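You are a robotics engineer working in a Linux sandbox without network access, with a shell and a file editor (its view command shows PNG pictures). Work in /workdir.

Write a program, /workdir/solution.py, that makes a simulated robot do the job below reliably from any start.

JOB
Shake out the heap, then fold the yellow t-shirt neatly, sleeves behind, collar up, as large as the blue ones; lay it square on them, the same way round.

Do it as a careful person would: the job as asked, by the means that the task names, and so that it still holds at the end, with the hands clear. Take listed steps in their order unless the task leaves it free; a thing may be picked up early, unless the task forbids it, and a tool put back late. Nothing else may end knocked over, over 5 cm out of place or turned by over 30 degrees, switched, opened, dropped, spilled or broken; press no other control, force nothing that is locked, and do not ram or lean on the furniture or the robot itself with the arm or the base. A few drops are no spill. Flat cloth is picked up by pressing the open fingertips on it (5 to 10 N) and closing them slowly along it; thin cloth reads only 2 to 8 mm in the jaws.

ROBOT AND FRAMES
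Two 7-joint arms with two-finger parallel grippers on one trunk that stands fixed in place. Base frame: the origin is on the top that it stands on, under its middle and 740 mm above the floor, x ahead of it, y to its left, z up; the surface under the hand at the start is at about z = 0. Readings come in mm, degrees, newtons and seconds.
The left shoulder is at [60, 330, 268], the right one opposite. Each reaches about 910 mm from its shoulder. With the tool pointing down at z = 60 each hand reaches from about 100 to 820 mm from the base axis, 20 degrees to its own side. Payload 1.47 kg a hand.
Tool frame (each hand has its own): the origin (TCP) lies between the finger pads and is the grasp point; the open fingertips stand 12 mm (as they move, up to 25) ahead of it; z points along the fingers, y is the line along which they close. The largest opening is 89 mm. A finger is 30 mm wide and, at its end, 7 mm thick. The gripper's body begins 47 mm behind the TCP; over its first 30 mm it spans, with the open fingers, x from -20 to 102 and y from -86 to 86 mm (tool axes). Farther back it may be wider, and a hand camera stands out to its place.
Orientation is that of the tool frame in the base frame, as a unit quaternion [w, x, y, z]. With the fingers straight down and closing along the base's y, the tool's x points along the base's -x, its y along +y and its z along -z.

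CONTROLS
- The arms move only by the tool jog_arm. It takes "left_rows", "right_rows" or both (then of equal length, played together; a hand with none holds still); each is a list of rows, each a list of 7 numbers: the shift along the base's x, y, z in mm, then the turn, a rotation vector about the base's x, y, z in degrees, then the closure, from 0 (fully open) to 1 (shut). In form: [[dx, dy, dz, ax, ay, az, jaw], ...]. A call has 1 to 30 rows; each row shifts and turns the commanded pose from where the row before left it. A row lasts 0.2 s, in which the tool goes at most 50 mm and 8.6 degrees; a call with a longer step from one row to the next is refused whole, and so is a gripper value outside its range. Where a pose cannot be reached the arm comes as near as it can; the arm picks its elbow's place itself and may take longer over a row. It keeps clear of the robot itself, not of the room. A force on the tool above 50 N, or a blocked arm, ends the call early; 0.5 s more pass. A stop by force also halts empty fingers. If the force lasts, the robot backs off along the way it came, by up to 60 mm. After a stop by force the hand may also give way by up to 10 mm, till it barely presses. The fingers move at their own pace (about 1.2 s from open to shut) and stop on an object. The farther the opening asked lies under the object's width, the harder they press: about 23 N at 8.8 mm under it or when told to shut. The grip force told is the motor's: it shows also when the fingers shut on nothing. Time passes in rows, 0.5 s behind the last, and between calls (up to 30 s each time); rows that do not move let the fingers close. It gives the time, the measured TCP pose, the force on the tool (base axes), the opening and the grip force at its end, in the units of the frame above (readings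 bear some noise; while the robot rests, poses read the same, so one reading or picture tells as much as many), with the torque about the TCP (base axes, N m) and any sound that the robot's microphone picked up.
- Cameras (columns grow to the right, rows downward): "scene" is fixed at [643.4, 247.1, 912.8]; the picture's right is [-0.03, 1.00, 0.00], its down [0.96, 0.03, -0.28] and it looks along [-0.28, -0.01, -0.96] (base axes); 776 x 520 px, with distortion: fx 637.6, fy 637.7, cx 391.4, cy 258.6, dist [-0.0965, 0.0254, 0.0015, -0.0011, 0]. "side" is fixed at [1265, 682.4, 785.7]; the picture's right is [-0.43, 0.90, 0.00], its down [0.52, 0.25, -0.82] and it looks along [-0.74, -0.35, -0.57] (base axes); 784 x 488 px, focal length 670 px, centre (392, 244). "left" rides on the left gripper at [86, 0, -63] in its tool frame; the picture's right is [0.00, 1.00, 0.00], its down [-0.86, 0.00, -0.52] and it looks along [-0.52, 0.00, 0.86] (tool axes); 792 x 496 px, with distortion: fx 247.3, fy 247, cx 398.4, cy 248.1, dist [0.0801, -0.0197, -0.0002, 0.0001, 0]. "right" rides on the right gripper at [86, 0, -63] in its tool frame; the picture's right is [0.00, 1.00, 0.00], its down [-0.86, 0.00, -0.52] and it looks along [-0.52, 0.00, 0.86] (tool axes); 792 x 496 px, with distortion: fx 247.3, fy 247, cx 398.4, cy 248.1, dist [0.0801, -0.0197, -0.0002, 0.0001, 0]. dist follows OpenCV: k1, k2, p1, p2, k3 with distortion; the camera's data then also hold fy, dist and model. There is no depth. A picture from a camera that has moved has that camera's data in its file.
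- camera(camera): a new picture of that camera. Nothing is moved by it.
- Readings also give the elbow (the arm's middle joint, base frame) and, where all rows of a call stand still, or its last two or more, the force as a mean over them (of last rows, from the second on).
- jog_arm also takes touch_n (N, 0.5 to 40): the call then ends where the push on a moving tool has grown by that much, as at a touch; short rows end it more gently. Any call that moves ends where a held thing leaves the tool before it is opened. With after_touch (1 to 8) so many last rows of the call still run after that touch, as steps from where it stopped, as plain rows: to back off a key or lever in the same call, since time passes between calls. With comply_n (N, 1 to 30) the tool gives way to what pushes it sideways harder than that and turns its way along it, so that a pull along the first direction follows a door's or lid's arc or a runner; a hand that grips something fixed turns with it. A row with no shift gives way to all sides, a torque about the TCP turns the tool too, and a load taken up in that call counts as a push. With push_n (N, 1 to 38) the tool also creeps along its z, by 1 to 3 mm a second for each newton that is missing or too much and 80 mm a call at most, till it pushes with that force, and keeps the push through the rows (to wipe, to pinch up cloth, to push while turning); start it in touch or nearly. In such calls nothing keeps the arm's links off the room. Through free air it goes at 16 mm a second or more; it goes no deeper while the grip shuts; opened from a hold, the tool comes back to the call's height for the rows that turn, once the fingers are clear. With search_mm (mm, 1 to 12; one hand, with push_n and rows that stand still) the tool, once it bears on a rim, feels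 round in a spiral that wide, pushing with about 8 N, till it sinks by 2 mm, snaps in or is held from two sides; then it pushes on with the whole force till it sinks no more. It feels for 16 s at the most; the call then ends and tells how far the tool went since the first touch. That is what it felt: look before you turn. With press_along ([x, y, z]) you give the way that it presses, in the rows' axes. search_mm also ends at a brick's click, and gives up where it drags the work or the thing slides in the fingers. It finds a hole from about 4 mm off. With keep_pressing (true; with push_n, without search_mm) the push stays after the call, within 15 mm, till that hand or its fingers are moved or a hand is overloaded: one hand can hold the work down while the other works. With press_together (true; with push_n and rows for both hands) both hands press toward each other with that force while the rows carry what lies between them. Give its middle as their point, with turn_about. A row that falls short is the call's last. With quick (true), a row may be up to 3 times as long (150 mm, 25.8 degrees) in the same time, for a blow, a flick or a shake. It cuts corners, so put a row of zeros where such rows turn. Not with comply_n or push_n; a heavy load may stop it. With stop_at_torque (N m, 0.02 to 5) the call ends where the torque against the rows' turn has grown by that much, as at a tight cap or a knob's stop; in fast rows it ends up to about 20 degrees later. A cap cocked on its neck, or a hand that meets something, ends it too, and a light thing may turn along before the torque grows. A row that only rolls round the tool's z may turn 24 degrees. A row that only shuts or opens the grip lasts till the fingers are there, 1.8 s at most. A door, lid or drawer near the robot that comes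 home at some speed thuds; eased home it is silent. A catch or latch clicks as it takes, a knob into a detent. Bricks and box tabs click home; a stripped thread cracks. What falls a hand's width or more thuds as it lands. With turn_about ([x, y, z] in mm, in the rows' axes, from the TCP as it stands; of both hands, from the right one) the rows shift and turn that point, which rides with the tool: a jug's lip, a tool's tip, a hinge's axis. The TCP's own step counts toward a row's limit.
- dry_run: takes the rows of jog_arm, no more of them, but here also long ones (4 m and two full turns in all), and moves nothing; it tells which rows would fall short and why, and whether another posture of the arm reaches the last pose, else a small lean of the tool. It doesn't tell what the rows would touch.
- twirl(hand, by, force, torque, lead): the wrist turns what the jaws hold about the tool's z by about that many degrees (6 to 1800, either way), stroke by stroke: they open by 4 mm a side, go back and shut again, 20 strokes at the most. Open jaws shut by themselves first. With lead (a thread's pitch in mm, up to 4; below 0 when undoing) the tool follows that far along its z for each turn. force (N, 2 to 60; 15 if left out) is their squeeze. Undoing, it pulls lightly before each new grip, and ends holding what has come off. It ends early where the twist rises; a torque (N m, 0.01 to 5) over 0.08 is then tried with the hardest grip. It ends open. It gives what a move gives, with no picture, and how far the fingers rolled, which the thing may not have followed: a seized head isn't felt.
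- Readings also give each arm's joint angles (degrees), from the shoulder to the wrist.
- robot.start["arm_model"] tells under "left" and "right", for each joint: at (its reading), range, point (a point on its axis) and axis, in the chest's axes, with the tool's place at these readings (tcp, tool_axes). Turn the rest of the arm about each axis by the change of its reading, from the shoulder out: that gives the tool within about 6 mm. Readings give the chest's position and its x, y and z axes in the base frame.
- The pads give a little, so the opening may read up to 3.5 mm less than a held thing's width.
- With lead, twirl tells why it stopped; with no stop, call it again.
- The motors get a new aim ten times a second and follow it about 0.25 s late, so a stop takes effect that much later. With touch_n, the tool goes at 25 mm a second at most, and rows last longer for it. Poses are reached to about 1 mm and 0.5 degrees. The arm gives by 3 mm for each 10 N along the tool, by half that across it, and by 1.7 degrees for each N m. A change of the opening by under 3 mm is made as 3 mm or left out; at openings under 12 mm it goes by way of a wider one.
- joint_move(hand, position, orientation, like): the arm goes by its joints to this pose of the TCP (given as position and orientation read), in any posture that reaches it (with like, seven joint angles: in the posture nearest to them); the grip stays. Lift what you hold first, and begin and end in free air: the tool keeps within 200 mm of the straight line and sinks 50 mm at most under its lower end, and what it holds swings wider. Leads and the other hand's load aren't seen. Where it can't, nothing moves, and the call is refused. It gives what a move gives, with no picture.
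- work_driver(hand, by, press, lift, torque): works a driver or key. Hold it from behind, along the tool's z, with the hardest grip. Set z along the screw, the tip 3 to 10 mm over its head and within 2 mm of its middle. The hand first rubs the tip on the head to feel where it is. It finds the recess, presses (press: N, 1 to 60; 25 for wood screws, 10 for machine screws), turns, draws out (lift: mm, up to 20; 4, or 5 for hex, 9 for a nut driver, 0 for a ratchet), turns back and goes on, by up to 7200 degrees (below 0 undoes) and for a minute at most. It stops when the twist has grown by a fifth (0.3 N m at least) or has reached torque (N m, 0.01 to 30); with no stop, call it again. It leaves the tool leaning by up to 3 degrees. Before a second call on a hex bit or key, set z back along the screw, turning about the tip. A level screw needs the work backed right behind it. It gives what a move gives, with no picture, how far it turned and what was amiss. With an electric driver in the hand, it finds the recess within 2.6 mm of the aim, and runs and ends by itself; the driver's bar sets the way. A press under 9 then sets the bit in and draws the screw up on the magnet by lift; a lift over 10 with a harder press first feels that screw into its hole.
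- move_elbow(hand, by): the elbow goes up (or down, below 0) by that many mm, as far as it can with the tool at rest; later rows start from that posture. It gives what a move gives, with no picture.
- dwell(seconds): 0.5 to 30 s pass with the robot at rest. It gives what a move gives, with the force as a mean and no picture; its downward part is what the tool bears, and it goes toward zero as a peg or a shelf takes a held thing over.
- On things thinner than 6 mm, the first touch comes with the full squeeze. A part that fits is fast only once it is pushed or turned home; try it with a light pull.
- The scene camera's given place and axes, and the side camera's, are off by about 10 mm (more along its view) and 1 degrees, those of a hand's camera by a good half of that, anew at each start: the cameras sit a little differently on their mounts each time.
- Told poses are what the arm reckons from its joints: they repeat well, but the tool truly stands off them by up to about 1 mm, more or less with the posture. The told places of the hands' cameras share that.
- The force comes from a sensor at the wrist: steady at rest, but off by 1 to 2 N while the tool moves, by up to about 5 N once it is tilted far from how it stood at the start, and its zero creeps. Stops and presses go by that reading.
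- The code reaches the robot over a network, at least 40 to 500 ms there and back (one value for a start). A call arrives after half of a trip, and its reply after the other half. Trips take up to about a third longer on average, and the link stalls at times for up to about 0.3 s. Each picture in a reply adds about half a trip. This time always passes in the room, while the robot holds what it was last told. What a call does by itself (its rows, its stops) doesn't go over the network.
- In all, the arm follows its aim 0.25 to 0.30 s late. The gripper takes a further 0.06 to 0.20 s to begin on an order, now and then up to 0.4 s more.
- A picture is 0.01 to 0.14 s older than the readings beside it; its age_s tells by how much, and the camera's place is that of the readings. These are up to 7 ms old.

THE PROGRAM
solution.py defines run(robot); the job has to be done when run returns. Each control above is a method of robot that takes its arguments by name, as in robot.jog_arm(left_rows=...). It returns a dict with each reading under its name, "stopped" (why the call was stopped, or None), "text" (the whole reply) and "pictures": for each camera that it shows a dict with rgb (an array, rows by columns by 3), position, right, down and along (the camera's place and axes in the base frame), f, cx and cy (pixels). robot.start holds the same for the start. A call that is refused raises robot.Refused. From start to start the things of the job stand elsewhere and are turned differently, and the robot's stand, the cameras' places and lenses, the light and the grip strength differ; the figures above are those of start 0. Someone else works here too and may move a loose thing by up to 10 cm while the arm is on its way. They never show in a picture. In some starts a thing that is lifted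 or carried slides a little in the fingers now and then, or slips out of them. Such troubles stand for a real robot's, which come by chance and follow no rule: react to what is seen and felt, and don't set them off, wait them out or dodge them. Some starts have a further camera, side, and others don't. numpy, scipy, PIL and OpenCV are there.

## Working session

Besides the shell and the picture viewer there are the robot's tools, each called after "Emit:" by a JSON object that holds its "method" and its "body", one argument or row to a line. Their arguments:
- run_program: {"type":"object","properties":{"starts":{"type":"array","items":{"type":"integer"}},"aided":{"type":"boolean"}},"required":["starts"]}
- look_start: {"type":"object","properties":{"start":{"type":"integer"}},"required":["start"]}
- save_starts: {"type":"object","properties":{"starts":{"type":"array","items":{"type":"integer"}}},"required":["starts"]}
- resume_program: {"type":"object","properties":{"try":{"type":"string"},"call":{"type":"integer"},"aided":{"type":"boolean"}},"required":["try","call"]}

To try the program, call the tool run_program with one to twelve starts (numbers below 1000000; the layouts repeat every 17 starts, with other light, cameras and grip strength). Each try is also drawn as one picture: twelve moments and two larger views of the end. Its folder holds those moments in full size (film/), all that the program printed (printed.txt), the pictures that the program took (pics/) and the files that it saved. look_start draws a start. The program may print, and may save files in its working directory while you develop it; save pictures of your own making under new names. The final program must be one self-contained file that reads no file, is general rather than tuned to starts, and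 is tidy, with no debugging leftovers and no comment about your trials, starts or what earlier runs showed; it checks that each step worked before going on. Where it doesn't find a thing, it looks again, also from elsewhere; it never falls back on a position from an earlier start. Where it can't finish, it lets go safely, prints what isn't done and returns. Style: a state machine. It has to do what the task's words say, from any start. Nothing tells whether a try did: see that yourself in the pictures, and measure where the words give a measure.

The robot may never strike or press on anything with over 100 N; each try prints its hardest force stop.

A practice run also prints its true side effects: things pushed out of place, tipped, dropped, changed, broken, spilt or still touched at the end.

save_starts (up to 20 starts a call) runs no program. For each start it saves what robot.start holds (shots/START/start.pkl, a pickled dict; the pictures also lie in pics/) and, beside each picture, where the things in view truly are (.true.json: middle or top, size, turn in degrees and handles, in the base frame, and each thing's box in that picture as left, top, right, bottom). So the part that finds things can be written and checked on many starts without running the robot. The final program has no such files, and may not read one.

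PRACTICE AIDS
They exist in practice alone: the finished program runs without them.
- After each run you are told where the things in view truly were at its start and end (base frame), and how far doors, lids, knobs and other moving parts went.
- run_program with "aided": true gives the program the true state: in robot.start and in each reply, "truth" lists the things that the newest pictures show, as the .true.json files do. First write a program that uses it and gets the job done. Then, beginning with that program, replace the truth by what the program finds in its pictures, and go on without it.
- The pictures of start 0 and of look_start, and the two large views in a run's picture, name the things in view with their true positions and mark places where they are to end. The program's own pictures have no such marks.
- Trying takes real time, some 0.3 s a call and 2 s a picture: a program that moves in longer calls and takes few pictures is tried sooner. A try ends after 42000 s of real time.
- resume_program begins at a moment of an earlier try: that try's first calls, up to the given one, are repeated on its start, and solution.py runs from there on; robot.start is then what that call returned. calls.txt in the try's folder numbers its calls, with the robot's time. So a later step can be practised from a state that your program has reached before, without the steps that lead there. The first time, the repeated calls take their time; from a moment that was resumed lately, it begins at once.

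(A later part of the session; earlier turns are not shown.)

```bash
cd /workdir; cat src/f_plans.py
```

```text
# ---------------------------------------------------------------- planning the folds

FLAP_CREEP = 3.0        # a side's fold comes out this much inside the line that the cloth is mirrored about
CREASE_ROLL = 30.0      # the length of cloth that the last fold takes up
STROKE = 28.0           # how far the fingers stroke on after letting go
# The arc of a fold: the shares of the way, of the height and of the hand's turn, and how far the fingers lean back.
FOLD_ARC = ((0.1, 0.48, 0.05, 0), (0.25, 0.9, 0.22, 5), (0.5, 1, 0.6, 14), (0.75, 0.87, 0.9, 20), (0.9, 0.43, 1, 24))


def leaning_key(place, yaw, back, base, loose, roam=(0, 0, 0, 0)):
    """A key with the fingers leaning along back. Far from the arm's foot the reach decides the lean instead."""
    forced = easy_lean(place - base)
    return Key(place, yaw, np.add(loose, (forced, forced, 0)), back * max(1 - forced / 30, 0), roam)


def closing_keys(place, yaw, ahead, base, swing=15, stroke=STROKE):
    """Set the cloth down with the fingers leaning back, stroke on ahead and leave."""
    down = leaning_key(place, yaw, -24 * ahead, base, (26, 26, swing))
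    beyond = place + stroke * ahead
    return [down, Key(beyond + 2 * UP, yaw, lean=down.lean), leaning_key(beyond + HOVER * UP, yaw, -12 * ahead, base, (35, 35, swing + 10))]


def fold_keys(grip, yaw, base, target, highest, pull):
    """Carry an edge over to the target, turning it as its mirror image turns and pulling it along the crease.
    The arc is as low as lets the cloth peel off the table without dragging."""
    way = target - grip.held
    height, crease = min(0.8 * max(norm(way[:2]) / 2, 28), highest), bearing(way) + 90
    twist, ahead = wrap(2 * (crease - bearing(grip.outward) - 90)), heading(2 * crease - bearing(grip.outward))
    arc = [leaning_key(grip.held + share * way + rise * height * UP + min(5 * share, 1) * pull, yaw + turned * twist,
                       -lean * ahead, base, (12 + lean + 0.12 * rise * height, 28, 15 + abs(twist) / 6))
           for share, rise, turned, lean in FOLD_ARC]
    return arc + closing_keys(target + pull / 2, yaw + twist, ahead, base, 15 + abs(twist) / 9)


def side_profile(outline, frame, side):
    """Places up the shirt, and how far out its edge lies at each."""
    ups = np.arange(14, 432, 8.0)
    return ups, np.array([outline.extent(frame.at((0, up)), side * frame.side) for up in ups])


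def hem_line(outline, frame, outs):
    """How far up the frame the hem lies, at these distances from the middle."""
    return 100 - np.median([outline.extent(frame.at((out, 100)), -frame.up) for out in outs])


class Folder:
    """Plans the folds from the shirt's outline."""

    def __init__(self, handler, size):
        self.handler, self.size = handler, size

    def plan(self, targets):
        """The course that takes one grip or two to their targets, or None."""
        for _, grips in self.handler.hands_for(list(targets)):
            course = self.handler.plan(grips, lambda hand, yaw: fold_keys(
                grips[hand], yaw, self.handler.bases[hand], *targets[grips[hand]]))
            if course:
                return course
        return None

    def side(self, outline, frame, side, line, second):
        """Courses that fold a side in along a line: by its hem and its sleeve, at once if both hands can reach,
        or else by where it still sticks out most."""
        ups, outs = side_profile(outline, frame, side)
        hem = hem_line(outline, frame, side * (line - np.array([15, 30]))) + 16
        sleeve, worst = (outs - 500 * (np.abs(ups - SLEEVE_TIP[1] - 5) > 55)).argmax(), (outs - ups / 20).argmax()
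        edges = [(outline.extent(frame.at((0, hem)), side * frame.side), hem, 9, 11),
                 (outs[sleeve] - 3, ups[sleeve], 11, 11 + 12 * second)]
        edges = ([edge for edge in edges if edge[0] > line + 28]
                 or [(outs[worst], ups[worst] + 6, np.clip((outs[worst] - line) / 2.2, 8, 11), 13)])
        targets = {}
        for out, up, depth, height in edges:
            grip = Grip(frame.at((side * out, up)) + 3 * UP, side * frame.side, depth)
            held = side * frame.local(grip.held)[0]
            targets[grip] = frame.at((side * min(2 * (line + FLAP_CREEP) - held, held - 10), up)) + height * UP, 100, 0 * UP
        both = self.plan(targets)
        courses = [both] if both or len(targets) == 1 else [self.plan({grip: targets[grip]}) for grip in targets]
        if not all(courses):
            raise NoWay("the arms cannot fold the side in where the shirt lies")
        return courses

    def half(self, outline, frame):
        """The course that brings the shoulders over onto the hem, and where the folded shirt will lie."""
        (ups, right), (_, left) = (side_profile(outline, frame, side) for side in (1, -1))
        slope, offset = np.polyfit(ups[2:-3], (right - left)[2:-3] / 2, 1)
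        frame = Frame(frame.at((offset, 0)), frame.angle - np.degrees(slope))
        hem = hem_line(outline, frame, (-80, -40, 0, 40, 80))
        top = 200 + np.mean([outline.extent(frame.at((side * NECK_SIDE[0], 200)), frame.up) for side in (1, -1)])
        crease = min(top - self.size[1], (hem + top) / 2) - CREASE_ROLL / 2
        targets = {}
        for side in (1, -1):
            outward = heading(frame.angle - 45 * side)
            grip = Grip(outline.tip(frame.at((side * self.size[0] / 2, top - 25)), outward) + 6 * UP, outward, 13)
            out, up = frame.local(grip.held)
            targets[grip] = frame.at((out, 2 * crease - up)) + 22 * UP, 68, 10 * side * frame.side
        course = self.plan(targets)
        if course is None:
            raise NoWay("the arms cannot fold the shirt in half where it lies")
        return course, Box(frame.at((0, crease - self.size[1] / 2 + 18)), frame.angle + 180, self.size)

    def cost(self, frames):
        """Roughly how hard the three folds are for shirts that lie flat in these frames."""
        def paths(held, targets):
            return [frames.at([a, np.add(a, b) / 2, b]) + [[0, 0, 5], [0, 0, 60], [0, 0, 15]] for a, b in zip(held, targets)]

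        def both(a, b):
            return np.minimum(self.handler.pair_cost(a, b), self.handler.pair_cost(b, a))

        cost = both(*paths([(85, 425), (-85, 425)], [(85, 20), (-85, 20)]))
        for side in (1, -1):
            pair = paths([(side * 150, 16), (side * 235, 345)], [(side * 30, 16), (side * -55, 345)])
            singly = sum(np.minimum(*(reach.path_cost(path) for reach in self.handler.reach.values())) for path in pair)
            cost = cost + np.minimum(both(*pair), singly + HANDLING)
        return cost


# ---------------------------------------------------------------- planning the way of the folded shirt to the pile

PACKET_HEIGHT = 20.0
DRAW_UP_TO = 300.0
DRAG = 25.0             # the folded shirt is drawn this far along the pile after it is set down, to straighten it
SHOULDER_DEPTH = 22.0   # the hem may show from under the shoulders, so the jaws must reach well in to hold both
GYRATION = 86.0         # how far from its middle the friction under the folded shirt acts
SPREAD = 4.0            # each of two hands pulls this far outward to keep the edge between them taut


def line_angle(left, right):
    """How far the line from the right hand to the left one is turned from that of the shoulders."""
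    return wrap(bearing(left - right) - 90)


Gate = collections.namedtuple("Gate", "hand middle way")


def gateway(feet, start, goal):
    """The gate between the pole and an arm's foot that a way leads through, and its direction there; or None."""
    for hand, foot in feet.items():
        across = unit(np.cross(UP, foot))
        before, after = across @ start, across @ goal
        if before * after < 0 and -10 < (start + (goal - start) * before / (before - after)) @ unit(foot) < norm(foot) + 150:
            return Gate(hand, foot / 2, across * np.sign(after))
    return None


def trailed(packet, held, target):
    """Where a folded shirt comes to lie that is drawn straight to a target by one point: it follows like a trailer."""
    lever, way = at_height(held - packet.origin, 0), at_height(target - held, 0)
    askew = np.radians(wrap(bearing(way) - bearing(lever)))
    turn = askew - 2 * np.arctan(np.tan(askew / 2) * np.exp(-norm(way) * norm(lever) / (GYRATION ** 2 + lever @ lever)))
    return Box(target - spin(turn * UP) @ lever, packet.angle + np.degrees(turn), packet.size)


Move = collections.namedtuple("Move", "course goal lifted")


class Carrier:
    """The hands draw the folded shirt onto the pile by an edge. Where they cannot, they lift it by its shoulders
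    and lay it down, crease first, on the pile or short of it, from where it can be drawn on."""
    LANDINGS = ((0, 0), (0, 0), (40, 0), (80, 0), (120, 25), (120, -25), (250, 0))      # how short, how much turned

    def __init__(self, handler, size):
        self.handler, self.room, self.size = handler, handler.room, size

    def misfit(self, packet):
        """How far the worst edge of the folded shirt lies from the pile's."""
        corners = self.room.pile.local(packet.corners())
        return max(np.abs(corners.max(0) - self.size / 2).max(), np.abs(corners.min(0) + self.size / 2).max())

    def cost(self, packets):
        """Roughly how hard it is to lift folded shirts that lie so, with the hands the right way round for the pile."""
        pile, costs = self.room.pile, []
        for side in (1, -1):
            left, right = (packets.at([(out, 100), (out, -50), (out, -95)]) + np.outer([10, 190, 280], UP)
                           for out in (85 * side, -85 * side))
            crossed = np.maximum(abs(line_angle(side * pile.side, 0 * UP)) - 80, 0) / 15
            costs.append(self.handler.pair_cost(left, right) + crossed ** 2)
        return np.minimum(*costs) + norm(packets.origin - pile.origin) / 400

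    def grip(self, edge, outward, depth):
        """A grip of the folded shirt's edge; None where the fingers would meet a flank of the pile."""
        outside = self.room.pile.outside(edge - np.outer([-10, depth, 2 * depth + 10], outward))
        on_pile = outside[-1] < -10
        return Grip(edge + (10 + on_pile * self.room.pile.height) * UP, outward, depth, 25) if on_pile or outside.min() > 25 else None

    def edge_grips(self, outline, packet):
        """Grips along the upper edge."""
        edges = [packet.at((out, outline.extent(packet.at((out, 0)), packet.up)))
                 for out in np.linspace(-1, 1, 9) * min(packet.size[0] / 2 - 32, 75)]
        return list(filter(None, (self.grip(edge, packet.up, 15) for edge in edges)))

    def shoulder_holds(self, outline, packet):
        """Ways for the hands to take the two corners at the collar."""
        ways = {side: heading(packet.angle - 45 * side) for side in (1, -1)}
        corners = [self.grip(outline.tip(packet.at(packet.size / 2 * (side, 1)), way), way, SHOULDER_DEPTH) for side, way in ways.items()]
        holds = self.handler.hands_for(corners) if all(corners) else []
        return [grips for cost, grips in holds if cost < holds[0][0] + 12 and self.handler.plan(grips, lambda hand, yaw: [])]

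    def plan(self, outline, packet):
        """The next move toward the pile."""
        pile, misfit, draw = self.room.pile, self.misfit(packet), self.draw(outline, packet)
        if draw and self.misfit(draw.goal) < 0.3 * misfit + 12 and misfit < DRAW_UP_TO:
            return draw
        for (short, turn), grips in itertools.product(self.LANDINGS, self.shoulder_holds(outline, packet)):
            goal = Box(pile.origin + short * heading(pile.angle + turn / 2), pile.angle + turn, packet.size)
            if self.misfit(goal) < max(misfit - 20, 20) and self.has_room(goal):
                course = self.handler.plan(grips, functools.partial(self.lift_keys, grips, packet, goal))
                if course and (not short or self.draw(drawn(goal.corners()), goal)):
                    return Move(course, goal, True)
        if draw:
            return draw
        raise NoWay("the arms cannot bring the folded shirt to the pile from there")

    def has_room(self, packets):
        edges = np.r_[CORNERS, (CORNERS + np.roll(CORNERS, 1, 0)) / 2] * packets.size / 2
        return self.handler.free(packets.at(edges), 30, 500).min() > -12

    def lift_keys(self, grips, packet, goal, hand, yaw):
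        """Lift till the shirt hangs, set its crease down just beyond the goal's far edge and draw it down into place.
        It passes a gate edge on; the arm that has to reach round the pole follows, and keeps its wrist near the gate."""
        grip, base, ground = grips[hand], self.handler.bases[hand], self.room.ground
        local, line = packet.local(grip.held), line_angle(grips["left"].held, grips["right"].held)
        hang, turn = packet.size[1] / 2 + local[1], wrap(line + goal.angle - packet.angle) - line
        low, far, near = ground(packet.origin), ground(goal.at((0, -80))), ground(goal.at(local))
        top, gate = hang + max(low, far) + 25, gateway(self.handler.bases, packet.origin, goal.at((0, 60)))

        def key(frame, turned, back, z, roam=(0, 0, 0, 0)):
            place = frame.at(local + [SPREAD * np.sign(local[0]), -back]) + z * UP
            beyond = at_height(place - gate.middle, 0) if gate and gate.hand != hand and frame is goal else 0 * UP
            return Key(place, yaw + turned, np.array([15, 28, 25]) + np.array([0.2, 0.14, 0.1]) * z + easy_lean(place - base) * np.array([1, 1, 0]),
                       unit(beyond) * min(0.15 * norm(beyond), 45), roam)

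        keys = [key(packet, 0, 0.2 * hang, 0.35 * hang + low), key(packet, 0, 0.7 * hang, 0.9 * hang + low, (20, 20, 0, 6)),
                key(packet, 0, 0.9 * hang, top, (50, 50, 0, 15))]
        for step in (-130, 0) if gate else ():
            turned = line_angle(gate.way if gate.hand == "left" else -gate.way, 0 * UP) - line
            keys.append(key(Frame(gate.middle + step * gate.way, packet.angle + turned), turned, local[1], top + 30, (90, 90, 40, 35)))
        keys += [key(goal, turn, hang + DRAG, top, (12, 12, 8, 4)), key(goal, turn, hang + DRAG, 0.88 * hang + far),
                 key(goal, turn, 0.55 * hang + DRAG, 0.45 * hang + max(far, near)), key(goal, turn, 10 + DRAG, near + 34)]
        ahead = heading(bearing(grip.outward) + turn)
        return keys + closing_keys(key(goal, turn, -4, near + 18).position, yaw + turn, ahead, base, 35, 0.8 * grip.opening)

    def draw(self, outline, packet):
        """The move that best draws the shirt toward the pile; or None."""
        rated = []
        for cost, grips, start, goal in self.draws(outline, packet):
            end = goal.facing(goal.angle + packet.angle - start.angle)
            if self.misfit(end) < self.misfit(packet) - 5 and self.has_room(start.toward(goal, np.linspace(0.1, 1, 10))):
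                rated.append((cost + (self.misfit(end) / 8) ** 2, grips, start, goal, end))
        for _, grips, start, goal, end in sorted(rated, key=by_cost)[:6]:
< truncated lines 252-267 >
...[grips[0], grips[-1]], start, goal
            for grip in grips:
                target = goal.at(start.local(grip.held))
                for _ in range(3):
                    target = target + 0.8 * (goal.origin - trailed(start, grip.held, target).origin)
                way = at_height(target - grip.held, 0)
                if norm(way) < 280 and min(unit(way) @ start.up, unit(way) @ unit(grip.held - start.origin)) > 0.6:
                    cost = 3 + norm(way) / 20 + (start.local(grip.held)[0] / 40) ** 2 + 3 * (quarter == 0)
                    yield cost, [grip], start, trailed(start, grip.held, target)

    @staticmethod
    def can_steer(start, goal, *grips):
        """Whether both grips pull, and neither would have to push, on the arc from start to goal."""
        stage = start.toward(goal, np.float64(0.01))
        (aside, ahead), ends = start.local(stage.origin), start.local(np.array([grip.held for grip in grips]))
        moment = GYRATION ** 2 * np.radians(stage.angle - start.angle) + ends[0, 1] * aside
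        return np.ptp(ends[:, 0]) > 105 and ends[0, 0] * ahead < moment < ends[1, 0] * ahead and abs(aside) < 0.7 * ahead

    def draw_keys(self, grips, start, goal, hand, yaw):
        """Raise the edge to just over the pile and draw it along: by two hands on an arc, by one straight."""
        grip, base = grips[hand], self.handler.bases[hand]
        local, shares = start.local(grip.held), np.linspace(0, 1, 3 + int(norm(goal.origin - start.origin) / 80))
        stages = start.toward(goal, shares)
        places = (stages.at([local + [SPREAD * np.sign(local[0]), 0]])[:, 0] if len(grips) == 2
                  else start.at(local) + np.outer(shares, goal.at(local) - start.at(local))) + (self.room.pile.height + 18) * UP
        keys = [leaning_key(place, yaw + angle - start.angle, -20 * heading(angle), base, (25, 28, 25))
                for place, angle in zip(places[:-1], stages.angle)]
        return keys + closing_keys(places[-1], yaw + stages.angle[-1] - start.angle, goal.up, base, 25)


# ---------------------------------------------------------------- planning where and how the shirt is laid out

SLACK, DIAGONAL = 20.0, 40.0    # the hands are so much wider apart than the cloth lies; they hold its corners at this slant


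class Hold:
    """A way to hold the shirt up: how near it brings it to lying flat, how far apart the hands are at most,
    how far and how wide the cloth hangs, where on the laid cloth it is likely to be taken next,
    and how far it is drawn along in laying it down."""

    def __init__(self, worth, span, hang, width, next_grips, trail=None):
        self.worth, self.span, self.hang, self.width, self.next_grips = worth, span, hang, width, next_grips
        self.trail = trail or hang + 70


# By the parts in the hands: hem corners (H), sleeve tips (S), shoulders (A).
HOLDS = {"HH": Hold(1.0, 315, 450, 340, [(150, 15), (-150, 15)]),
         "AA": Hold(0.62, 300, 410, 400, [(150, 400), (-150, 400)]),
         "SS": Hold(0.55, 460, 380, 400, [(120, 370), (-120, 370)]),
         "AS": Hold(0.55, 380, 400, 400, [(140, 390), (-140, 390)]),
         "HS": Hold(0.5, 460, 380, 440, [(170, 60), (100, 340)]),
         "AH": Hold(0.42, 450, 380, 440, [(170, 60), (100, 340)])}
ONE_HAND = Hold(0.25, 0, 520, 220, [(0, 40), (0, 480)])
# Only the hem is laid out, wherever there is room, for the hands to swap its corners.
SWAP = Hold(0.93, 315, 450, 340, HOLDS["HH"].next_grips, trail=210)


class Laying:
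    """A way to lay out the hanging cloth by drawing it along: the spot, the side of it (1, -1) at which
    the left hand ends, and the share of the cloth's length that it is lifted by. May stand for many spots."""
    SHARES = np.array([1, 0.7, 0.35, 0.08, 0])

    def __init__(self, room, hold, spot, side, lift):
        self.room, self.hold, self.spot, self.side, self.lift = room, hold, spot, side, lift

    def end(self, hand):
        return self.side if hand == "left" else -self.side

    def footprint(self):
        """Points on which the cloth should come to lie."""
        hold = self.hold
        return self.spot.at(ring(0 * UP, 0.6)[:, :2] * (hold.width + 100 * (hold.span > 0), hold.trail) + (0, hold.trail / 2 - 30))

    def path(self, hand, span):
        """A hand's places from the top down."""
        outs = self.end(hand) * (span + SLACK * (self.SHARES > 0)) / 2 * (span > 0)
        places = self.spot.at(np.c_[outs, 15 + np.minimum(self.SHARES * (self.hold.hang + 70), self.hold.trail)])
        heights = np.maximum(self.SHARES * self.lift * self.hold.hang, self.room.ground(places)) + 8 + 4 * (self.SHARES > 0)
        return places + heights[..., None] * UP

    def keys(self, bases, grips, span, hand, yaw):
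        """Rise in three keys, move apart, come down the path, stroke on and leave.
        The jaws turn square to the hanging cloth, and then to the slant at which a corner is laid down."""
        grip, base, path = grips[hand], bases[hand], self.path(hand, span)
        middle, top = np.mean([grip.held for grip in grips.values()], 0), self.path(hand, 0)[0]
        if len(grips) == 2:
            line = line_angle(grips["left"].held, grips["right"].held)
            turn, slant = line_angle(self.side * self.spot.side, 0 * UP) - line, DIAGONAL * self.end(hand)
            square = turn + wrap(2 * (line - yaw - 90)) / 2
        else:
            turn, slant = wrap(bearing(path[-1] - base) - bearing(grip.held - base)), 0
            square = turn + wrap(2 * (self.spot.angle - yaw - 90 - turn)) / 2
        out = unit(grip.held - middle) * np.clip(norm(grip.held - middle) - 4, 0, span / 2)
        gate, swing = gateway(bases, middle, top), 0 if self.hold in (HOLDS["HH"], SWAP) else 35
        centres = middle + np.outer([0.1, 0.55, 1], top - middle)
        if gate:
            centres[:2] = middle, gate.middle
        keys = [Key(at_height(centre + spin(np.radians(share * turn) * UP) @ out, height * top[2]), yaw + share * square,
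                    (85 * height, 40 * height + 35, 45 + swing), roam=roam)
                for centre, share, height, roam in zip(centres, (0.1, 0.55, 1), (0.3, 0.8, 1),
                                                       ((30, 30, 30, 10), (110, 110, 60, 35), (25, 25, 10, 15)))]
        keys.append(Key(path[0], yaw + square))
        keys += [Key(place, yaw + square + (1 - share) * slant, (roll, pitch + easy_lean(path[-1] - base) / 2, 20 + 35 * share + swing))
                 for place, share, roll, pitch in zip(path[1:], self.SHARES[1:], (75, 55, 35), (60, 55, 40))]
        return keys + closing_keys(path[-1], yaw + square + slant, heading(self.spot.angle + 180 + slant), base, 15 + swing)


TRUNK = pattern({1: 115, -1: 115})      # the part of the shirt that stays where it is when the sides are folded in


class Spots:
    """Places all over the table for laying the shirt out. The grips end near a spot's origin, the cloth trails up."""

    def __init__(self, handler, folder, carrier):
        self.handler, self.folder, self.carrier, room, size = handler, folder, carrier, handler.room, carrier.size
        u, v, angle = np.meshgrid(np.arange(room.end - TABLE_LENGTH, room.end, 30.0),
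                                  np.arange(room.wall - TABLE_DEPTH, room.wall, 30.0), np.arange(0, 360, 12.0))
        frames = Frame(u.reshape(-1, 1) * room.axes[0] + v.reshape(-1, 1) * room.axes[1], angle.ravel())
        usable = handler.free(frames.at([(0, 20), (0, 150), (0, 260)]), 0, 500).min(1) > 30
        self.frames = frames = frames[usable]
        outline = pattern()[::3]
        beyond = np.maximum(np.abs(outline[:, 0]) - 135, 0)
        gaps = handler.free(frames.at(outline), 0.7 * beyond, beyond)
        cramped = (np.maximum(25 - gaps, 0) / 14) ** 2 + (np.maximum(25 - handler.free(frames.at(outline)), 0) / 50) ** 2
        roomy = (cramped.max(1) < 40) & (handler.free(frames.at(TRUNK[::3])).min(1) > 0)
        frames = frames[roomy]
        folded = Box(frames.at((0, size[1] / 2 - 10)), frames.angle + 180, size)
        costs = np.full(u.size, 80.0)
        costs[np.flatnonzero(usable)[roomy]] = np.minimum(cramped.max(1)[roomy] + folder.cost(frames) + carrier.cost(folded), 80)
        nearby = ndi.uniform_filter(costs.reshape(u.shape), 3, mode=["nearest", "nearest", "wrap"])
        self.folding = (0.6 * costs + 0.4 * nearby.ravel())[usable]   # how hard the rest of the job is from each spot
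        self.holding = {hold: self.holding_after(hold) for hold in (*HOLDS.values(), ONE_HAND)}
        self.home, self.again = self.frames[self.folding.argmin()], {}
        self.weigh(0)
        proven = np.zeros(len(self.folding))
        for _ in range(12):
            spot = self.home
            if proven[self.nearness(spot).argmax()] > 0.5:
                break
            with contextlib.suppress(NoWay):
                self.rehearse(spot)
                proven += self.nearness(spot)

    def holding_after(self, hold):
        """How hard it is to take the cloth next, after this hold: with the left hand at the first grip, and at the second."""
        places = self.frames.at(hold.next_grips) + 8 * UP
        shaky = (np.maximum(45 - self.handler.footing(places), 0) ** 2).sum(1) / (40 if hold is HOLDS["HH"] else 200)
        return np.minimum([self.handler.pair_cost(places[:, [k]], places[:, [1 - k]]) + shaky for k in (0, 1)], 60)

    def nearness(self, frame, reach=60.0):
        apart = norm(self.frames.origin - frame.origin) ** 2 + (4 * wrap(self.frames.angle - frame.angle)) ** 2
        return np.exp(-apart / reach ** 2)

    def rehearse(self, frame):
        """Plan the folds and the way to the pile in full for a shirt that lies flat in this frame.
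        The spots round it count as easier or harder from then on."""
        folds, courses, line = {}, [], self.carrier.size[0] / 2
        try:
            if self.handler.free(frame.at(TRUNK)).min() < -12:
                raise NoWay("the shirt does not lie on the bare table")
            for side in (1, -1):
                courses += self.folder.side(drawn(frame.at(pattern(folds))), frame, side, line, bool(folds))
                folds[side] = line
            course, packet = self.folder.half(drawn(frame.at(pattern(folds))), frame)
            courses.append(course)
            while self.carrier.misfit(packet) > 10:
                if len(courses) > 8:
                    raise NoWay("the way to the pile is too long from there")
                move = self.carrier.plan(drawn(packet.corners()), packet)
                courses, packet = courses + [move.course], move.goal
        except NoWay:
            self.weigh(25 * self.nearness(frame, 80))
            raise
        self.weigh((sum(max(course.strain - 3, 0) + 4 for course in courses) - 26) * self.nearness(frame))

    def weigh(self, extra):
        """Add to the cost of folding at each spot. Then reckon the best spot anew, and the cost of going on from each
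        by another laying. The side at which the left hand must end for the back to come up stays the same
        from one laying to the next, unless the hem is laid so that the hands can swap corners."""
        hem, hands = HOLDS["HH"], dict.fromkeys(HANDS)
        self.folding = self.folding + extra
        last = {side: self.layings(hands, hem, {side: self.folding})[0] for side in (1, -1)}
        least, best = min(last.values(), key=by_cost)
        self.folding, self.home, left = self.folding - least, best.spot, {side: last[side][0] - least for side in last}

        def again():
            return {face: HANDLING + np.minimum(self.holding[hem][0] + left[face], self.holding[hem][1] + left[-face]) for face in (1, -1)}

        worse = -best.side
        swapping = {side: again()[side * worse] for side in (1, -1)}
        left[worse] = min(left[worse], *(self.layings(hands, hold, swapping)[0][0] for hold in (hem, SWAP)))
        self.again = again()

    def liking(self, hold, sureness, keeping_side):
        """How much is left to do after a laying from this hold, at each spot, by the side at which the left hand ends."""
        holding = self.holding[HOLDS["HH"] if hold is SWAP else hold]
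        if hold not in (HOLDS["HH"], SWAP):
            astray = norm(self.frames.at((0, 240)) - self.home.at((0, 240)))
            return dict.fromkeys((1, -1), 0.7 * holding.min(0) + 0.1 * holding.max(0) + astray / 50)
        flat = 0 if hold is SWAP else 0.7 if sureness == 1 else 0.25
        after = {1: flat * np.minimum(self.folding, self.again[1]) + (1 - flat) * self.again[1], -1: self.again[-1]}
        return {side: sureness * ((after[side * keeping_side] if keeping_side else (after[1] + after[-1]) / 2) - HANDLING)
                + (1 - sureness) * holding.min(0) for side in (1, -1)}

    def layings(self, grips, hold, liking):
        """A few different layings, the best first, with their costs.
        Liking gives more cost for each spot, by the side of it at which the left hand ends."""
        handler, frames, hands = self.handler, self.frames, list(grips)
        footprint = np.stack(np.meshgrid(np.linspace(-0.5, 0.5, 4) * hold.width, np.linspace(0, max(hold.trail - 50, 330), 5)), -1)
        gaps = handler.free(frames.at(footprint.reshape(-1, 2)), 18, 500 if hold is SWAP else 25)
        cramped = (np.maximum(30 - gaps, 0) ** 2).mean(1) / 60
        starts = frames.at([(-hold.span / 2, hold.trail + 15), (hold.span / 2, hold.trail + 15)])
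        cramped += (np.maximum(60 - handler.room.from_walls(starts), 0) ** 2).sum(1) / 300
        direct = all(grip and not gateway(handler.bases, grip.held, self.home.at((0, 240))) for grip in grips.values())
        options = []
        for side in list(liking)[:len(hands)]:
            base = cramped + liking[side]
            near = np.argsort(base)[:2500]
            for lift, low in ((1, 0), (0.87, 3.5), (0.74, 14)):
                paths = {hand: Laying(handler.room, hold, frames[near], side, lift).path(hand, hold.span)[:, [0, 1, 2, 4]] for hand in hands}
                for hand, path in paths.items() if direct else ():
                    rise = grips[hand].held + np.array([[0.1, 0.1, 0.3], [0.55, 0.55, 0.8]]) * (path[:, :1] - grips[hand].held)
                    paths[hand] = np.concatenate([rise, path], 1)
                hard = handler.pair_cost(paths["left"], paths["right"]) if len(hands) == 2 else handler.reach[hands[0]].path_cost(paths[hands[0]])
                cost = base[near] + low + hard + 60 * (hard > 36)
                options += [(cost[i], Laying(handler.room, hold, frames[near[i]], side, lift)) for i in np.argsort(cost)[:80]]
        chosen, tried = [], []
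        for cost, laying in sorted(options, key=by_cost):
            path = laying.path(hands[0], hold.span)
            if len(chosen) < 5 and all(norm(path - earlier).max() > 70 for earlier in tried):
                tried.append(path)
                chosen.append((cost, laying))
        return chosen
```

```bash
cd /workdir; sed -n 248,270p src/f_plans.py; cat src/g_eyes.py src/h_holds.py
```

```text
            end = goal.facing(goal.angle + packet.angle - start.angle)
            if self.misfit(end) < self.misfit(packet) - 5 and self.has_room(start.toward(goal, np.linspace(0.1, 1, 10))):
                rated.append((cost + (self.misfit(end) / 8) ** 2, grips, start, goal, end))
        for _, grips, start, goal, end in sorted(rated, key=by_cost)[:6]:
            for _, taken in self.handler.hands_for(grips):
                course = self.handler.plan(taken, functools.partial(self.draw_keys, taken, start, goal))
                if course and course.strain < 6:
                    return Move(course, end, False)
        return None

    def draws(self, outline, packet):
        """Ways to draw the shirt by two points of an edge or, a short way, by one:
        their cost, the grips, and the shirt with that edge up before and after."""
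        pile = self.room.pile
        for quarter in (0, 90, 180, 270):
            start, goal = (box.facing(box.angle + quarter) for box in (packet, Box(pile.origin, pile.angle, self.size)))
            grips = self.edge_grips(outline, start)
            goal = Box(goal.at((0, np.clip((goal.size - start.size)[1] / 2, 0, 10))), goal.angle, start.size)
            if len(grips) > 1 and self.can_steer(start, goal, grips[0], grips[-1]):
                yield 0, [grips[0], grips[-1]], start, goal
            for grip in grips:
                target = goal.at(start.local(grip.held))
                for _ in range(3):


# ---------------------------------------------------------------- finding the things

PILE_HEIGHT = 41.0
ROUNDING = np.array([10.0, 16.0])    # its rounded edges make the pile look so much smaller than it is
SKEW = 2.0                          # a blue shirt's sides run this much askew of its middle line
COLLAR_CONTRAST = 0.06


def ring(centre, radius):
    """Points on a disc."""
    return at_height(centre, 0) + heading(137.5 * np.arange(60)) * radius * np.sqrt(np.linspace(0, 1, 60))[:, None]


class Eyes:
    """Finds the shirt and the pile, and looks again from elsewhere where they do not show in full."""

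    def __init__(self, handler):
        self.handler, self.room = handler, handler.room
        self.first_sight = None     # the pile and its outline as they were found, and the vantage that they were seen from

    def search(self, colour, least, name):
        """Look over the table, part by part, till a patch of this colour shows. Gives points on it."""
        room = self.room
        views, looks = [self.handler.view(camera) for camera in ("scene", *HANDS)], 0
        for _ in range(10):
            chart = Chart(room.table.origin, 840, views, room, 20, step=4)
            outline = chart.outline(colour, least)
            if outline:
                return outline.points
            cells, unseen = chart.cells[::12, ::12], chart.source[::12, ::12] < 0
            on_table = room.on_table(cells) > 20
            near = norm(cells[on_table][:, None] - cells[on_table]) < 280
            part = near[(near @ ((unseen[on_table] + 0.1) * 0.1 ** looks)).argmax()]
            looks = looks + part
            views = self.handler.survey(cells[on_table][part])[:2] + views[:7]
        raise Unfinished(f"{name} cannot be found")

    def hidden_rim(self, chart, outline):
        beyond = outline.rim - 12 * outline.inward
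        return beyond[chart.hidden(beyond) & (self.handler.free(beyond, 500, 500) > 0)]

    def shirt(self, points, height, views=None):
        """The shirt's outline and the views that show it. It is looked for at the points first, or in these views."""
        earlier = []
        for attempt in range(5):
            views = views or self.handler.survey(points)
            chart = Chart(points.mean(0), 540, views[:2] + earlier + views[2:], self.room, height)
            outline = chart.outline(yellowness, 6000)
            if outline is None:
                points, views = self.search(yellowness, 5000, "the yellow shirt"), None
                continue
            hidden, astray = self.hidden_rim(chart, outline), norm(outline.centre - at_height(points.mean(0), 0)) > 140
            if attempt >= 2 or not (astray or len(hidden) > 4):
                return outline, views[:2] + earlier
            points = np.r_[outline.points[::len(outline.points) // 60], hidden[::len(hidden) // 25 + 1]]
            earlier, views = views[:2] + earlier, None
        raise Trouble("the yellow shirt does not show from near")

    def overhead(self, centre, vantage=None):
        """A vantage as straight above a folded shirt as can be, unless one is given, and the views from there."""
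        points = ring(centre, 175) + 30 * UP
        vantage = vantage or self.handler.vantage(points, plumb=True)
        return vantage, self.handler.survey(points, vantage)

    def pile_chart(self, views, centre):
        return Chart(centre, 330, views, self.room, PILE_HEIGHT - 4, draped=False)

    def find_pile(self):
        """Measure the pile. The dark band of its neckline tells which way round it lies."""
        centre, sights = self.search(blueness, 12000, "the pile of blue shirts").mean(0), []
        for _ in range(6):
            vantage, views = self.overhead(centre)
            chart = self.pile_chart(views, centre)
            outline = chart.outline(blueness, 12000)
            if outline is None:
                centre = self.search(blueness, 12000, "the pile of blue shirts").mean(0)
                continue
            box = outline.box(views[0].position, PILE_HEIGHT)
            facings = [Box(box.origin, box.angle + SKEW, box.size, box.height).facing(box.angle + turn) for turn in (0, 90, 180, 270)]
            contrasts = np.array([find_collar(views, pile, (0, pile.size[1] / 2), PILE_HEIGHT)[0] for pile in facings])
            doubt = (max(0.04 - np.diff(np.sort(contrasts))[-1], 0) * 100
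                     + (chart.at(chart.source, outline.rim - 12 * outline.inward) != 0).mean() * 10
                     + max(0.92 - outline.area / box.size.prod(), 0) * 20 + norm(outline.centre - centre) / 60)
            sights.append((doubt, facings[contrasts.argmax()], outline, vantage))
            centre = outline.centre
            if doubt < 0.2 + 0.3 * len(sights):
                break
        if not sights:
            raise Trouble("the pile does not show from near")
        self.first_sight = min(sights, key=by_cost)[1:]
        self.room.pile = self.first_sight[0]

    def follow_pile(self):
        """Look at the pile again from where it was first seen; it has moved as its bare edges have. Gives the views."""
        (first, outline, vantage), pile = self.first_sight, self.room.pile
        views = self.overhead(pile.origin, vantage)[1]
        chart = self.pile_chart(views[:1], pile.origin)
        blue = ndi.binary_opening(chart.merged(blueness) > 0) & chart.near_table
        covered = (chart.merged(yellowness) > 0) | (chart.source < 0)
        both = ndi.binary_fill_holes(ndi.binary_closing(blue | covered, iterations=3))
        bare = chart.cells[blue & ~ndi.binary_erosion(both) & ~ndi.binary_dilation(covered, iterations=3)][::4]
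        if len(bare) > 10:
            fit = fit_pattern(outline, pile.local(bare), [first])
            self.room.pile = Box(pile.at(fit.local(first.origin)), pile.angle + first.angle - fit.angle, pile.size, pile.height)
        return views

    def aim(self, hand, grip, outline, height):
        """How far the cloth lies off its outline round a grip, as the hand sees it from just above.
        Where the outline does not fit, as on a high heap, the cloth must at least end near the fingers."""
        chart = Chart(grip.middle, 85, [self.handler.view(hand)], self.room, height, step=1.5)
        yellow = np.sign(chart.merged(yellowness, 0))
        near = (chart.source >= 0) & (np.abs(outline.inside(chart.cells)) < 32)
        cells, signs = chart.cells[near][::2], yellow[near][::2]
        weights = np.exp(-(norm((cells - grip.middle)[:, :2]) / 60) ** 2)
        line = np.arange(-18, 19, 1.5)
        shifts = np.stack(np.meshgrid(line, line, [0.0]), -1).reshape(-1, 3)
        wrong = np.clip(0.5 - signs * outline.inside(cells - shifts[:, None]) / 4, 0, 1) @ weights / (weights.sum() + 1)
        best = (wrong + norm(shifts) / 1500).argmin()
        if wrong[best] < 0.16:
            return shifts[best]
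        across = chart.at(yellow, grip.held + np.outer(np.arange(0, 90, 6), grip.outward))
        if across[0] < 0 or across.min() > 0:
            raise Trouble("the shirt does not lie as it was seen")
        return 0 * UP

    def face(self, frame):
        """Look at the open shirt's neck: 1 where its back is up, -1 where the front neckline shows."""
        views = self.handler.survey(ring(frame.at((0, LENGTH - 40)), 90))
        return -1 if find_collar(views[:2], frame, (0, LENGTH), 5)[0] > COLLAR_CONTRAST else 1


# ---------------------------------------------------------------- judging how the shirt lies

class Spread:
    """How well the shirt is spread out, by its outline. Its face is 1 with the back up, -1 with the front up
    and 0 where that cannot be told."""

    def __init__(self, outline, slack):
        self.area, self.frame, self.open, self.flat, self.face = outline.area, None, False, False, 0
        if outline.area < 120000:
            return
        points = pattern()
        guesses = [Frame(outline.centre - 0.52 * LENGTH * heading(angle), angle) for angle in range(0, 360, 30)]
        self.frame = frame = fit_pattern(outline, points, guesses)
        depths, (out, up) = outline.inside(frame.at(points)), np.abs(points).T
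        trunk = (out < 120) | ((up > 55) & (up < 245))
        self.open = np.percentile(np.abs(depths[trunk]), 85) < 25
        seen = frame.local(outline.rim)
        self.flaws = [np.abs(depths[trunk]).max() / 20,
                      max(-seen[:, 1].min(), seen[:, 1].max() - LENGTH) / 18,
                      (SLEEVE_TIP[0] - min(seen[:, 0].max(), -seen[:, 0].min())) / 55,
                      -depths[up < 60].min() / 45,
                      (170000 - outline.area) / 18000]
        self.flat = max(self.flaws) < slack


def packet_flaws(outline, views, packet, size, height):
    """What keeps the folded shirt from being neat; each is over 1 where it will not do."""
    contrast, shift = find_collar(views, packet, (0, packet.size[1] / 2), height, 30)
    return {"size": np.abs(packet.size - size).max() / 20,
            "sticking out": packet.outside(outline.rim).max() / 14,
            "corners": -outline.inside(packet.corners()).min() / 40,
            "collar": max(COLLAR_CONTRAST / 2 / max(contrast, 1e-3), abs(shift[0]) / 27)}


# ---------------------------------------------------------------- choosing how to take up the crumpled shirt

ANYWHERE = 0.1          # the worth of a hold at any part that is no corner
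HEAP_DEPTH = 17.0       # how far inside the edge of crumpled cloth the middle of the jaws is set


def landmarks(outline):
    """For each point of the rim, how likely a hem corner, a sleeve tip and a shoulder lies just inside it.
    A small network that was taught on simulated crumpled shirts passes what each point sees along the rim."""
    weights = iter(np.sinh(np.frombuffer(base64.b85decode("".join(WEIGHTS.split())), np.int8) / 24) / 20)

    def take(rows, columns=40):
        return np.fromiter(weights, float, rows * columns).reshape(rows, columns)

    def layer(values, columns=40):
        return values @ take(values.shape[1], columns) + take(1, columns)

    state = np.maximum(layer(outline.features()), 0)
    for stride in (1, 3, 9, 20, 2, 6):
        taps = [np.roll(state, -stride * step, 0) for step in range(-2, 3)] + [state.mean(0)]
        state = state + np.maximum(layer(sum(tap * gain for tap, gain in zip(taps, take(6)))), 0)
    return dict(zip("HSA", 1 / (1 + np.exp(-layer(state, 3).T))))


class Choice:
    """Grips to take the shirt up by, the hold that they are hoped to give, and how sure that is.
    The span between the hands is that of the hold, unless the cloth between the grips lies straight.
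    With the face of the shirt known, the first grip is at its side 1."""

    def __init__(self, hold, grips, sureness, worth, straight=False, face=0):
        self.hold, self.grips, self.sureness, self.worth, self.straight, self.face = hold, grips, sureness, worth, straight, face
        self.span = norm(grips[0].held - grips[1].held) if straight else hold.span

    def keeping_side(self, grips):
        """At which side the left hand must end for the back to come up; 0 if that is not known."""
        return self.face if grips.get("left") is self.grips[0] else -self.face


class Shaker:
    """Plans the handlings that bring the shirt from a heap to lying flat with its back up."""

    def __init__(self, handler):
        self.handler, self.room = handler, handler.room
        self.used = []          # the holds so far, and the area that the shirt covered before each
        self.missed = []        # where the jaws have found no cloth since then
        self.hem = None         # the frame and the face of the shirt, if it was last laid down by its hem for sure

    def freshness(self, hold, spread):
        """A hold counts for less each time that it has lately failed to spread the shirt."""
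        areas = [area for _, area in self.used[1:]] + [spread.area]
        alike = (HOLDS["HH"], SWAP) if hold is SWAP else (hold,)
        vain = sum(last in alike and after < 1.1 * before for (last, before), after in list(zip(self.used, areas))[-4:])
        return 1 if spread.flat else (0.75 if spread.open or self.hem else 0.55) ** vain

    def usable(self, middles):
        usable = self.handler.footing(middles) > 22
        for place in self.missed:
            usable &= norm((middles - place)[..., :2]) > 20
        return usable & (np.minimum(*(reach.cost(middles) for reach in self.handler.reach.values())) < 25)

    def choices(self, outline, spread):
        hem = (spread.frame, spread.face) if spread.open else self.hem
        found = self.hem_choices(outline, *hem) if hem else []
        hem_found, middles, peaks = bool(found), outline.rim + HEAP_DEPTH * outline.inward, []
        usable = self.usable(middles) & (outline.inside(middles + HEAP_DEPTH * outline.inward) > 3)
        for part, chances in landmarks(outline).items():
            chances = (chances + norm(outline.rim - outline.centre) / 1e4) * usable * self.handler.rng.uniform(0.9, 1, len(chances))
            for _ in range(3):
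                best = chances.argmax()
                if chances[best]:
                    edge = outline.rim[best] + (self.room.ground(middles[best]) + 6) * UP
                    peaks.append((part, min(chances[best], 0.99), Grip(edge, -outline.inward[best], HEAP_DEPTH, 30)))
                chances = chances * (norm(middles - middles[best]) > 70)
        found += [Choice(ONE_HAND, [grip], chance, ANYWHERE + (ONE_HAND.worth - ANYWHERE) * chance) for _, chance, grip in peaks]
        for (part, a, first), (partner, b, second) in itertools.combinations(peaks, 2):
            hold = HOLDS["".join(sorted(part + partner))]
            if 170 < norm(first.middle - second.middle) < hold.span + 60 and not (hem_found and hold is HOLDS["HH"]):
                found.append(Choice(hold, [first, second], a * b, hold.worth * a * b + 1.8 * ANYWHERE * (a + b - 2 * a * b)))
        return found

    def hem_choices(self, outline, frame, face):
        """The choices of the hem corners, if they show where the frame has them."""
        ways = {side: heading(frame.angle + 180 + DIAGONAL * side) for side in (1, -1)}
        tips = [outline.tip(frame.at((side * HEM[0], 0)), way) for side, way in ways.items()]
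        grips = [Grip(tip + (self.room.ground(tip) + 3) * UP, way, 12) for tip, way in zip(tips, ways.values())]
        corners = frame.local(np.array(tips))
        if np.abs(np.abs(corners) - HEM).max() > 75 or not self.usable(np.array([grip.middle for grip in grips])).all():
            return []
        straight = norm(tips[0] - tips[1]) > 2 * HEM[0] - 18
        return [Choice(hold, grips, 1, 1.2 * hold.worth, straight, face) for hold in (HOLDS["HH"], SWAP)[:1 + abs(face)]]

    def note(self, choice, laying, grips, area):
        """Keep in mind how the shirt, which covered so much, has been taken up and is laid down."""
        self.used.append((choice.hold, area))
        self.hem = (laying.spot, choice.keeping_side(grips) * laying.side) if choice.sureness == 1 else None

    def plan(self, outline, spread, spots):
        """The choice, laying and course that promise to get the shirt flat soonest."""
        handler, plans = self.handler, []
        ways = [(0.4 * cost - 3 * HANDLING * choice.worth * self.freshness(choice.hold, spread), choice, grips)
                for choice in self.choices(outline, spread) for cost, grips in handler.hands_for(choice.grips)]
        ways.sort(key=by_cost)
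        for first in range(0, min(len(ways), 24), 6):
            for cost, choice, grips in ways[first:first + 6]:
                liking = spots.liking(choice.hold, choice.sureness, choice.keeping_side(grips))
                plans += [(cost + 0.4 * lay + rank, choice, grips, laying)
                          for rank, (lay, laying) in enumerate(spots.layings(grips, choice.hold, liking))]
            plans.sort(key=by_cost)
            best = None
            for cost, choice, grips, laying in plans[:12]:
                if best and cost > best[0]:
                    break
                course = handler.plan(grips, functools.partial(laying.keys, handler.bases, grips, choice.span))
                if course and (not best or cost + max(course.strain - 3, 0) < best[0]):
                    best = cost + max(course.strain - 3, 0), choice, laying, course
            if best:
                return best[1:]
            del plans[:12]
        raise NoWay("the arms cannot take the shirt up")
```

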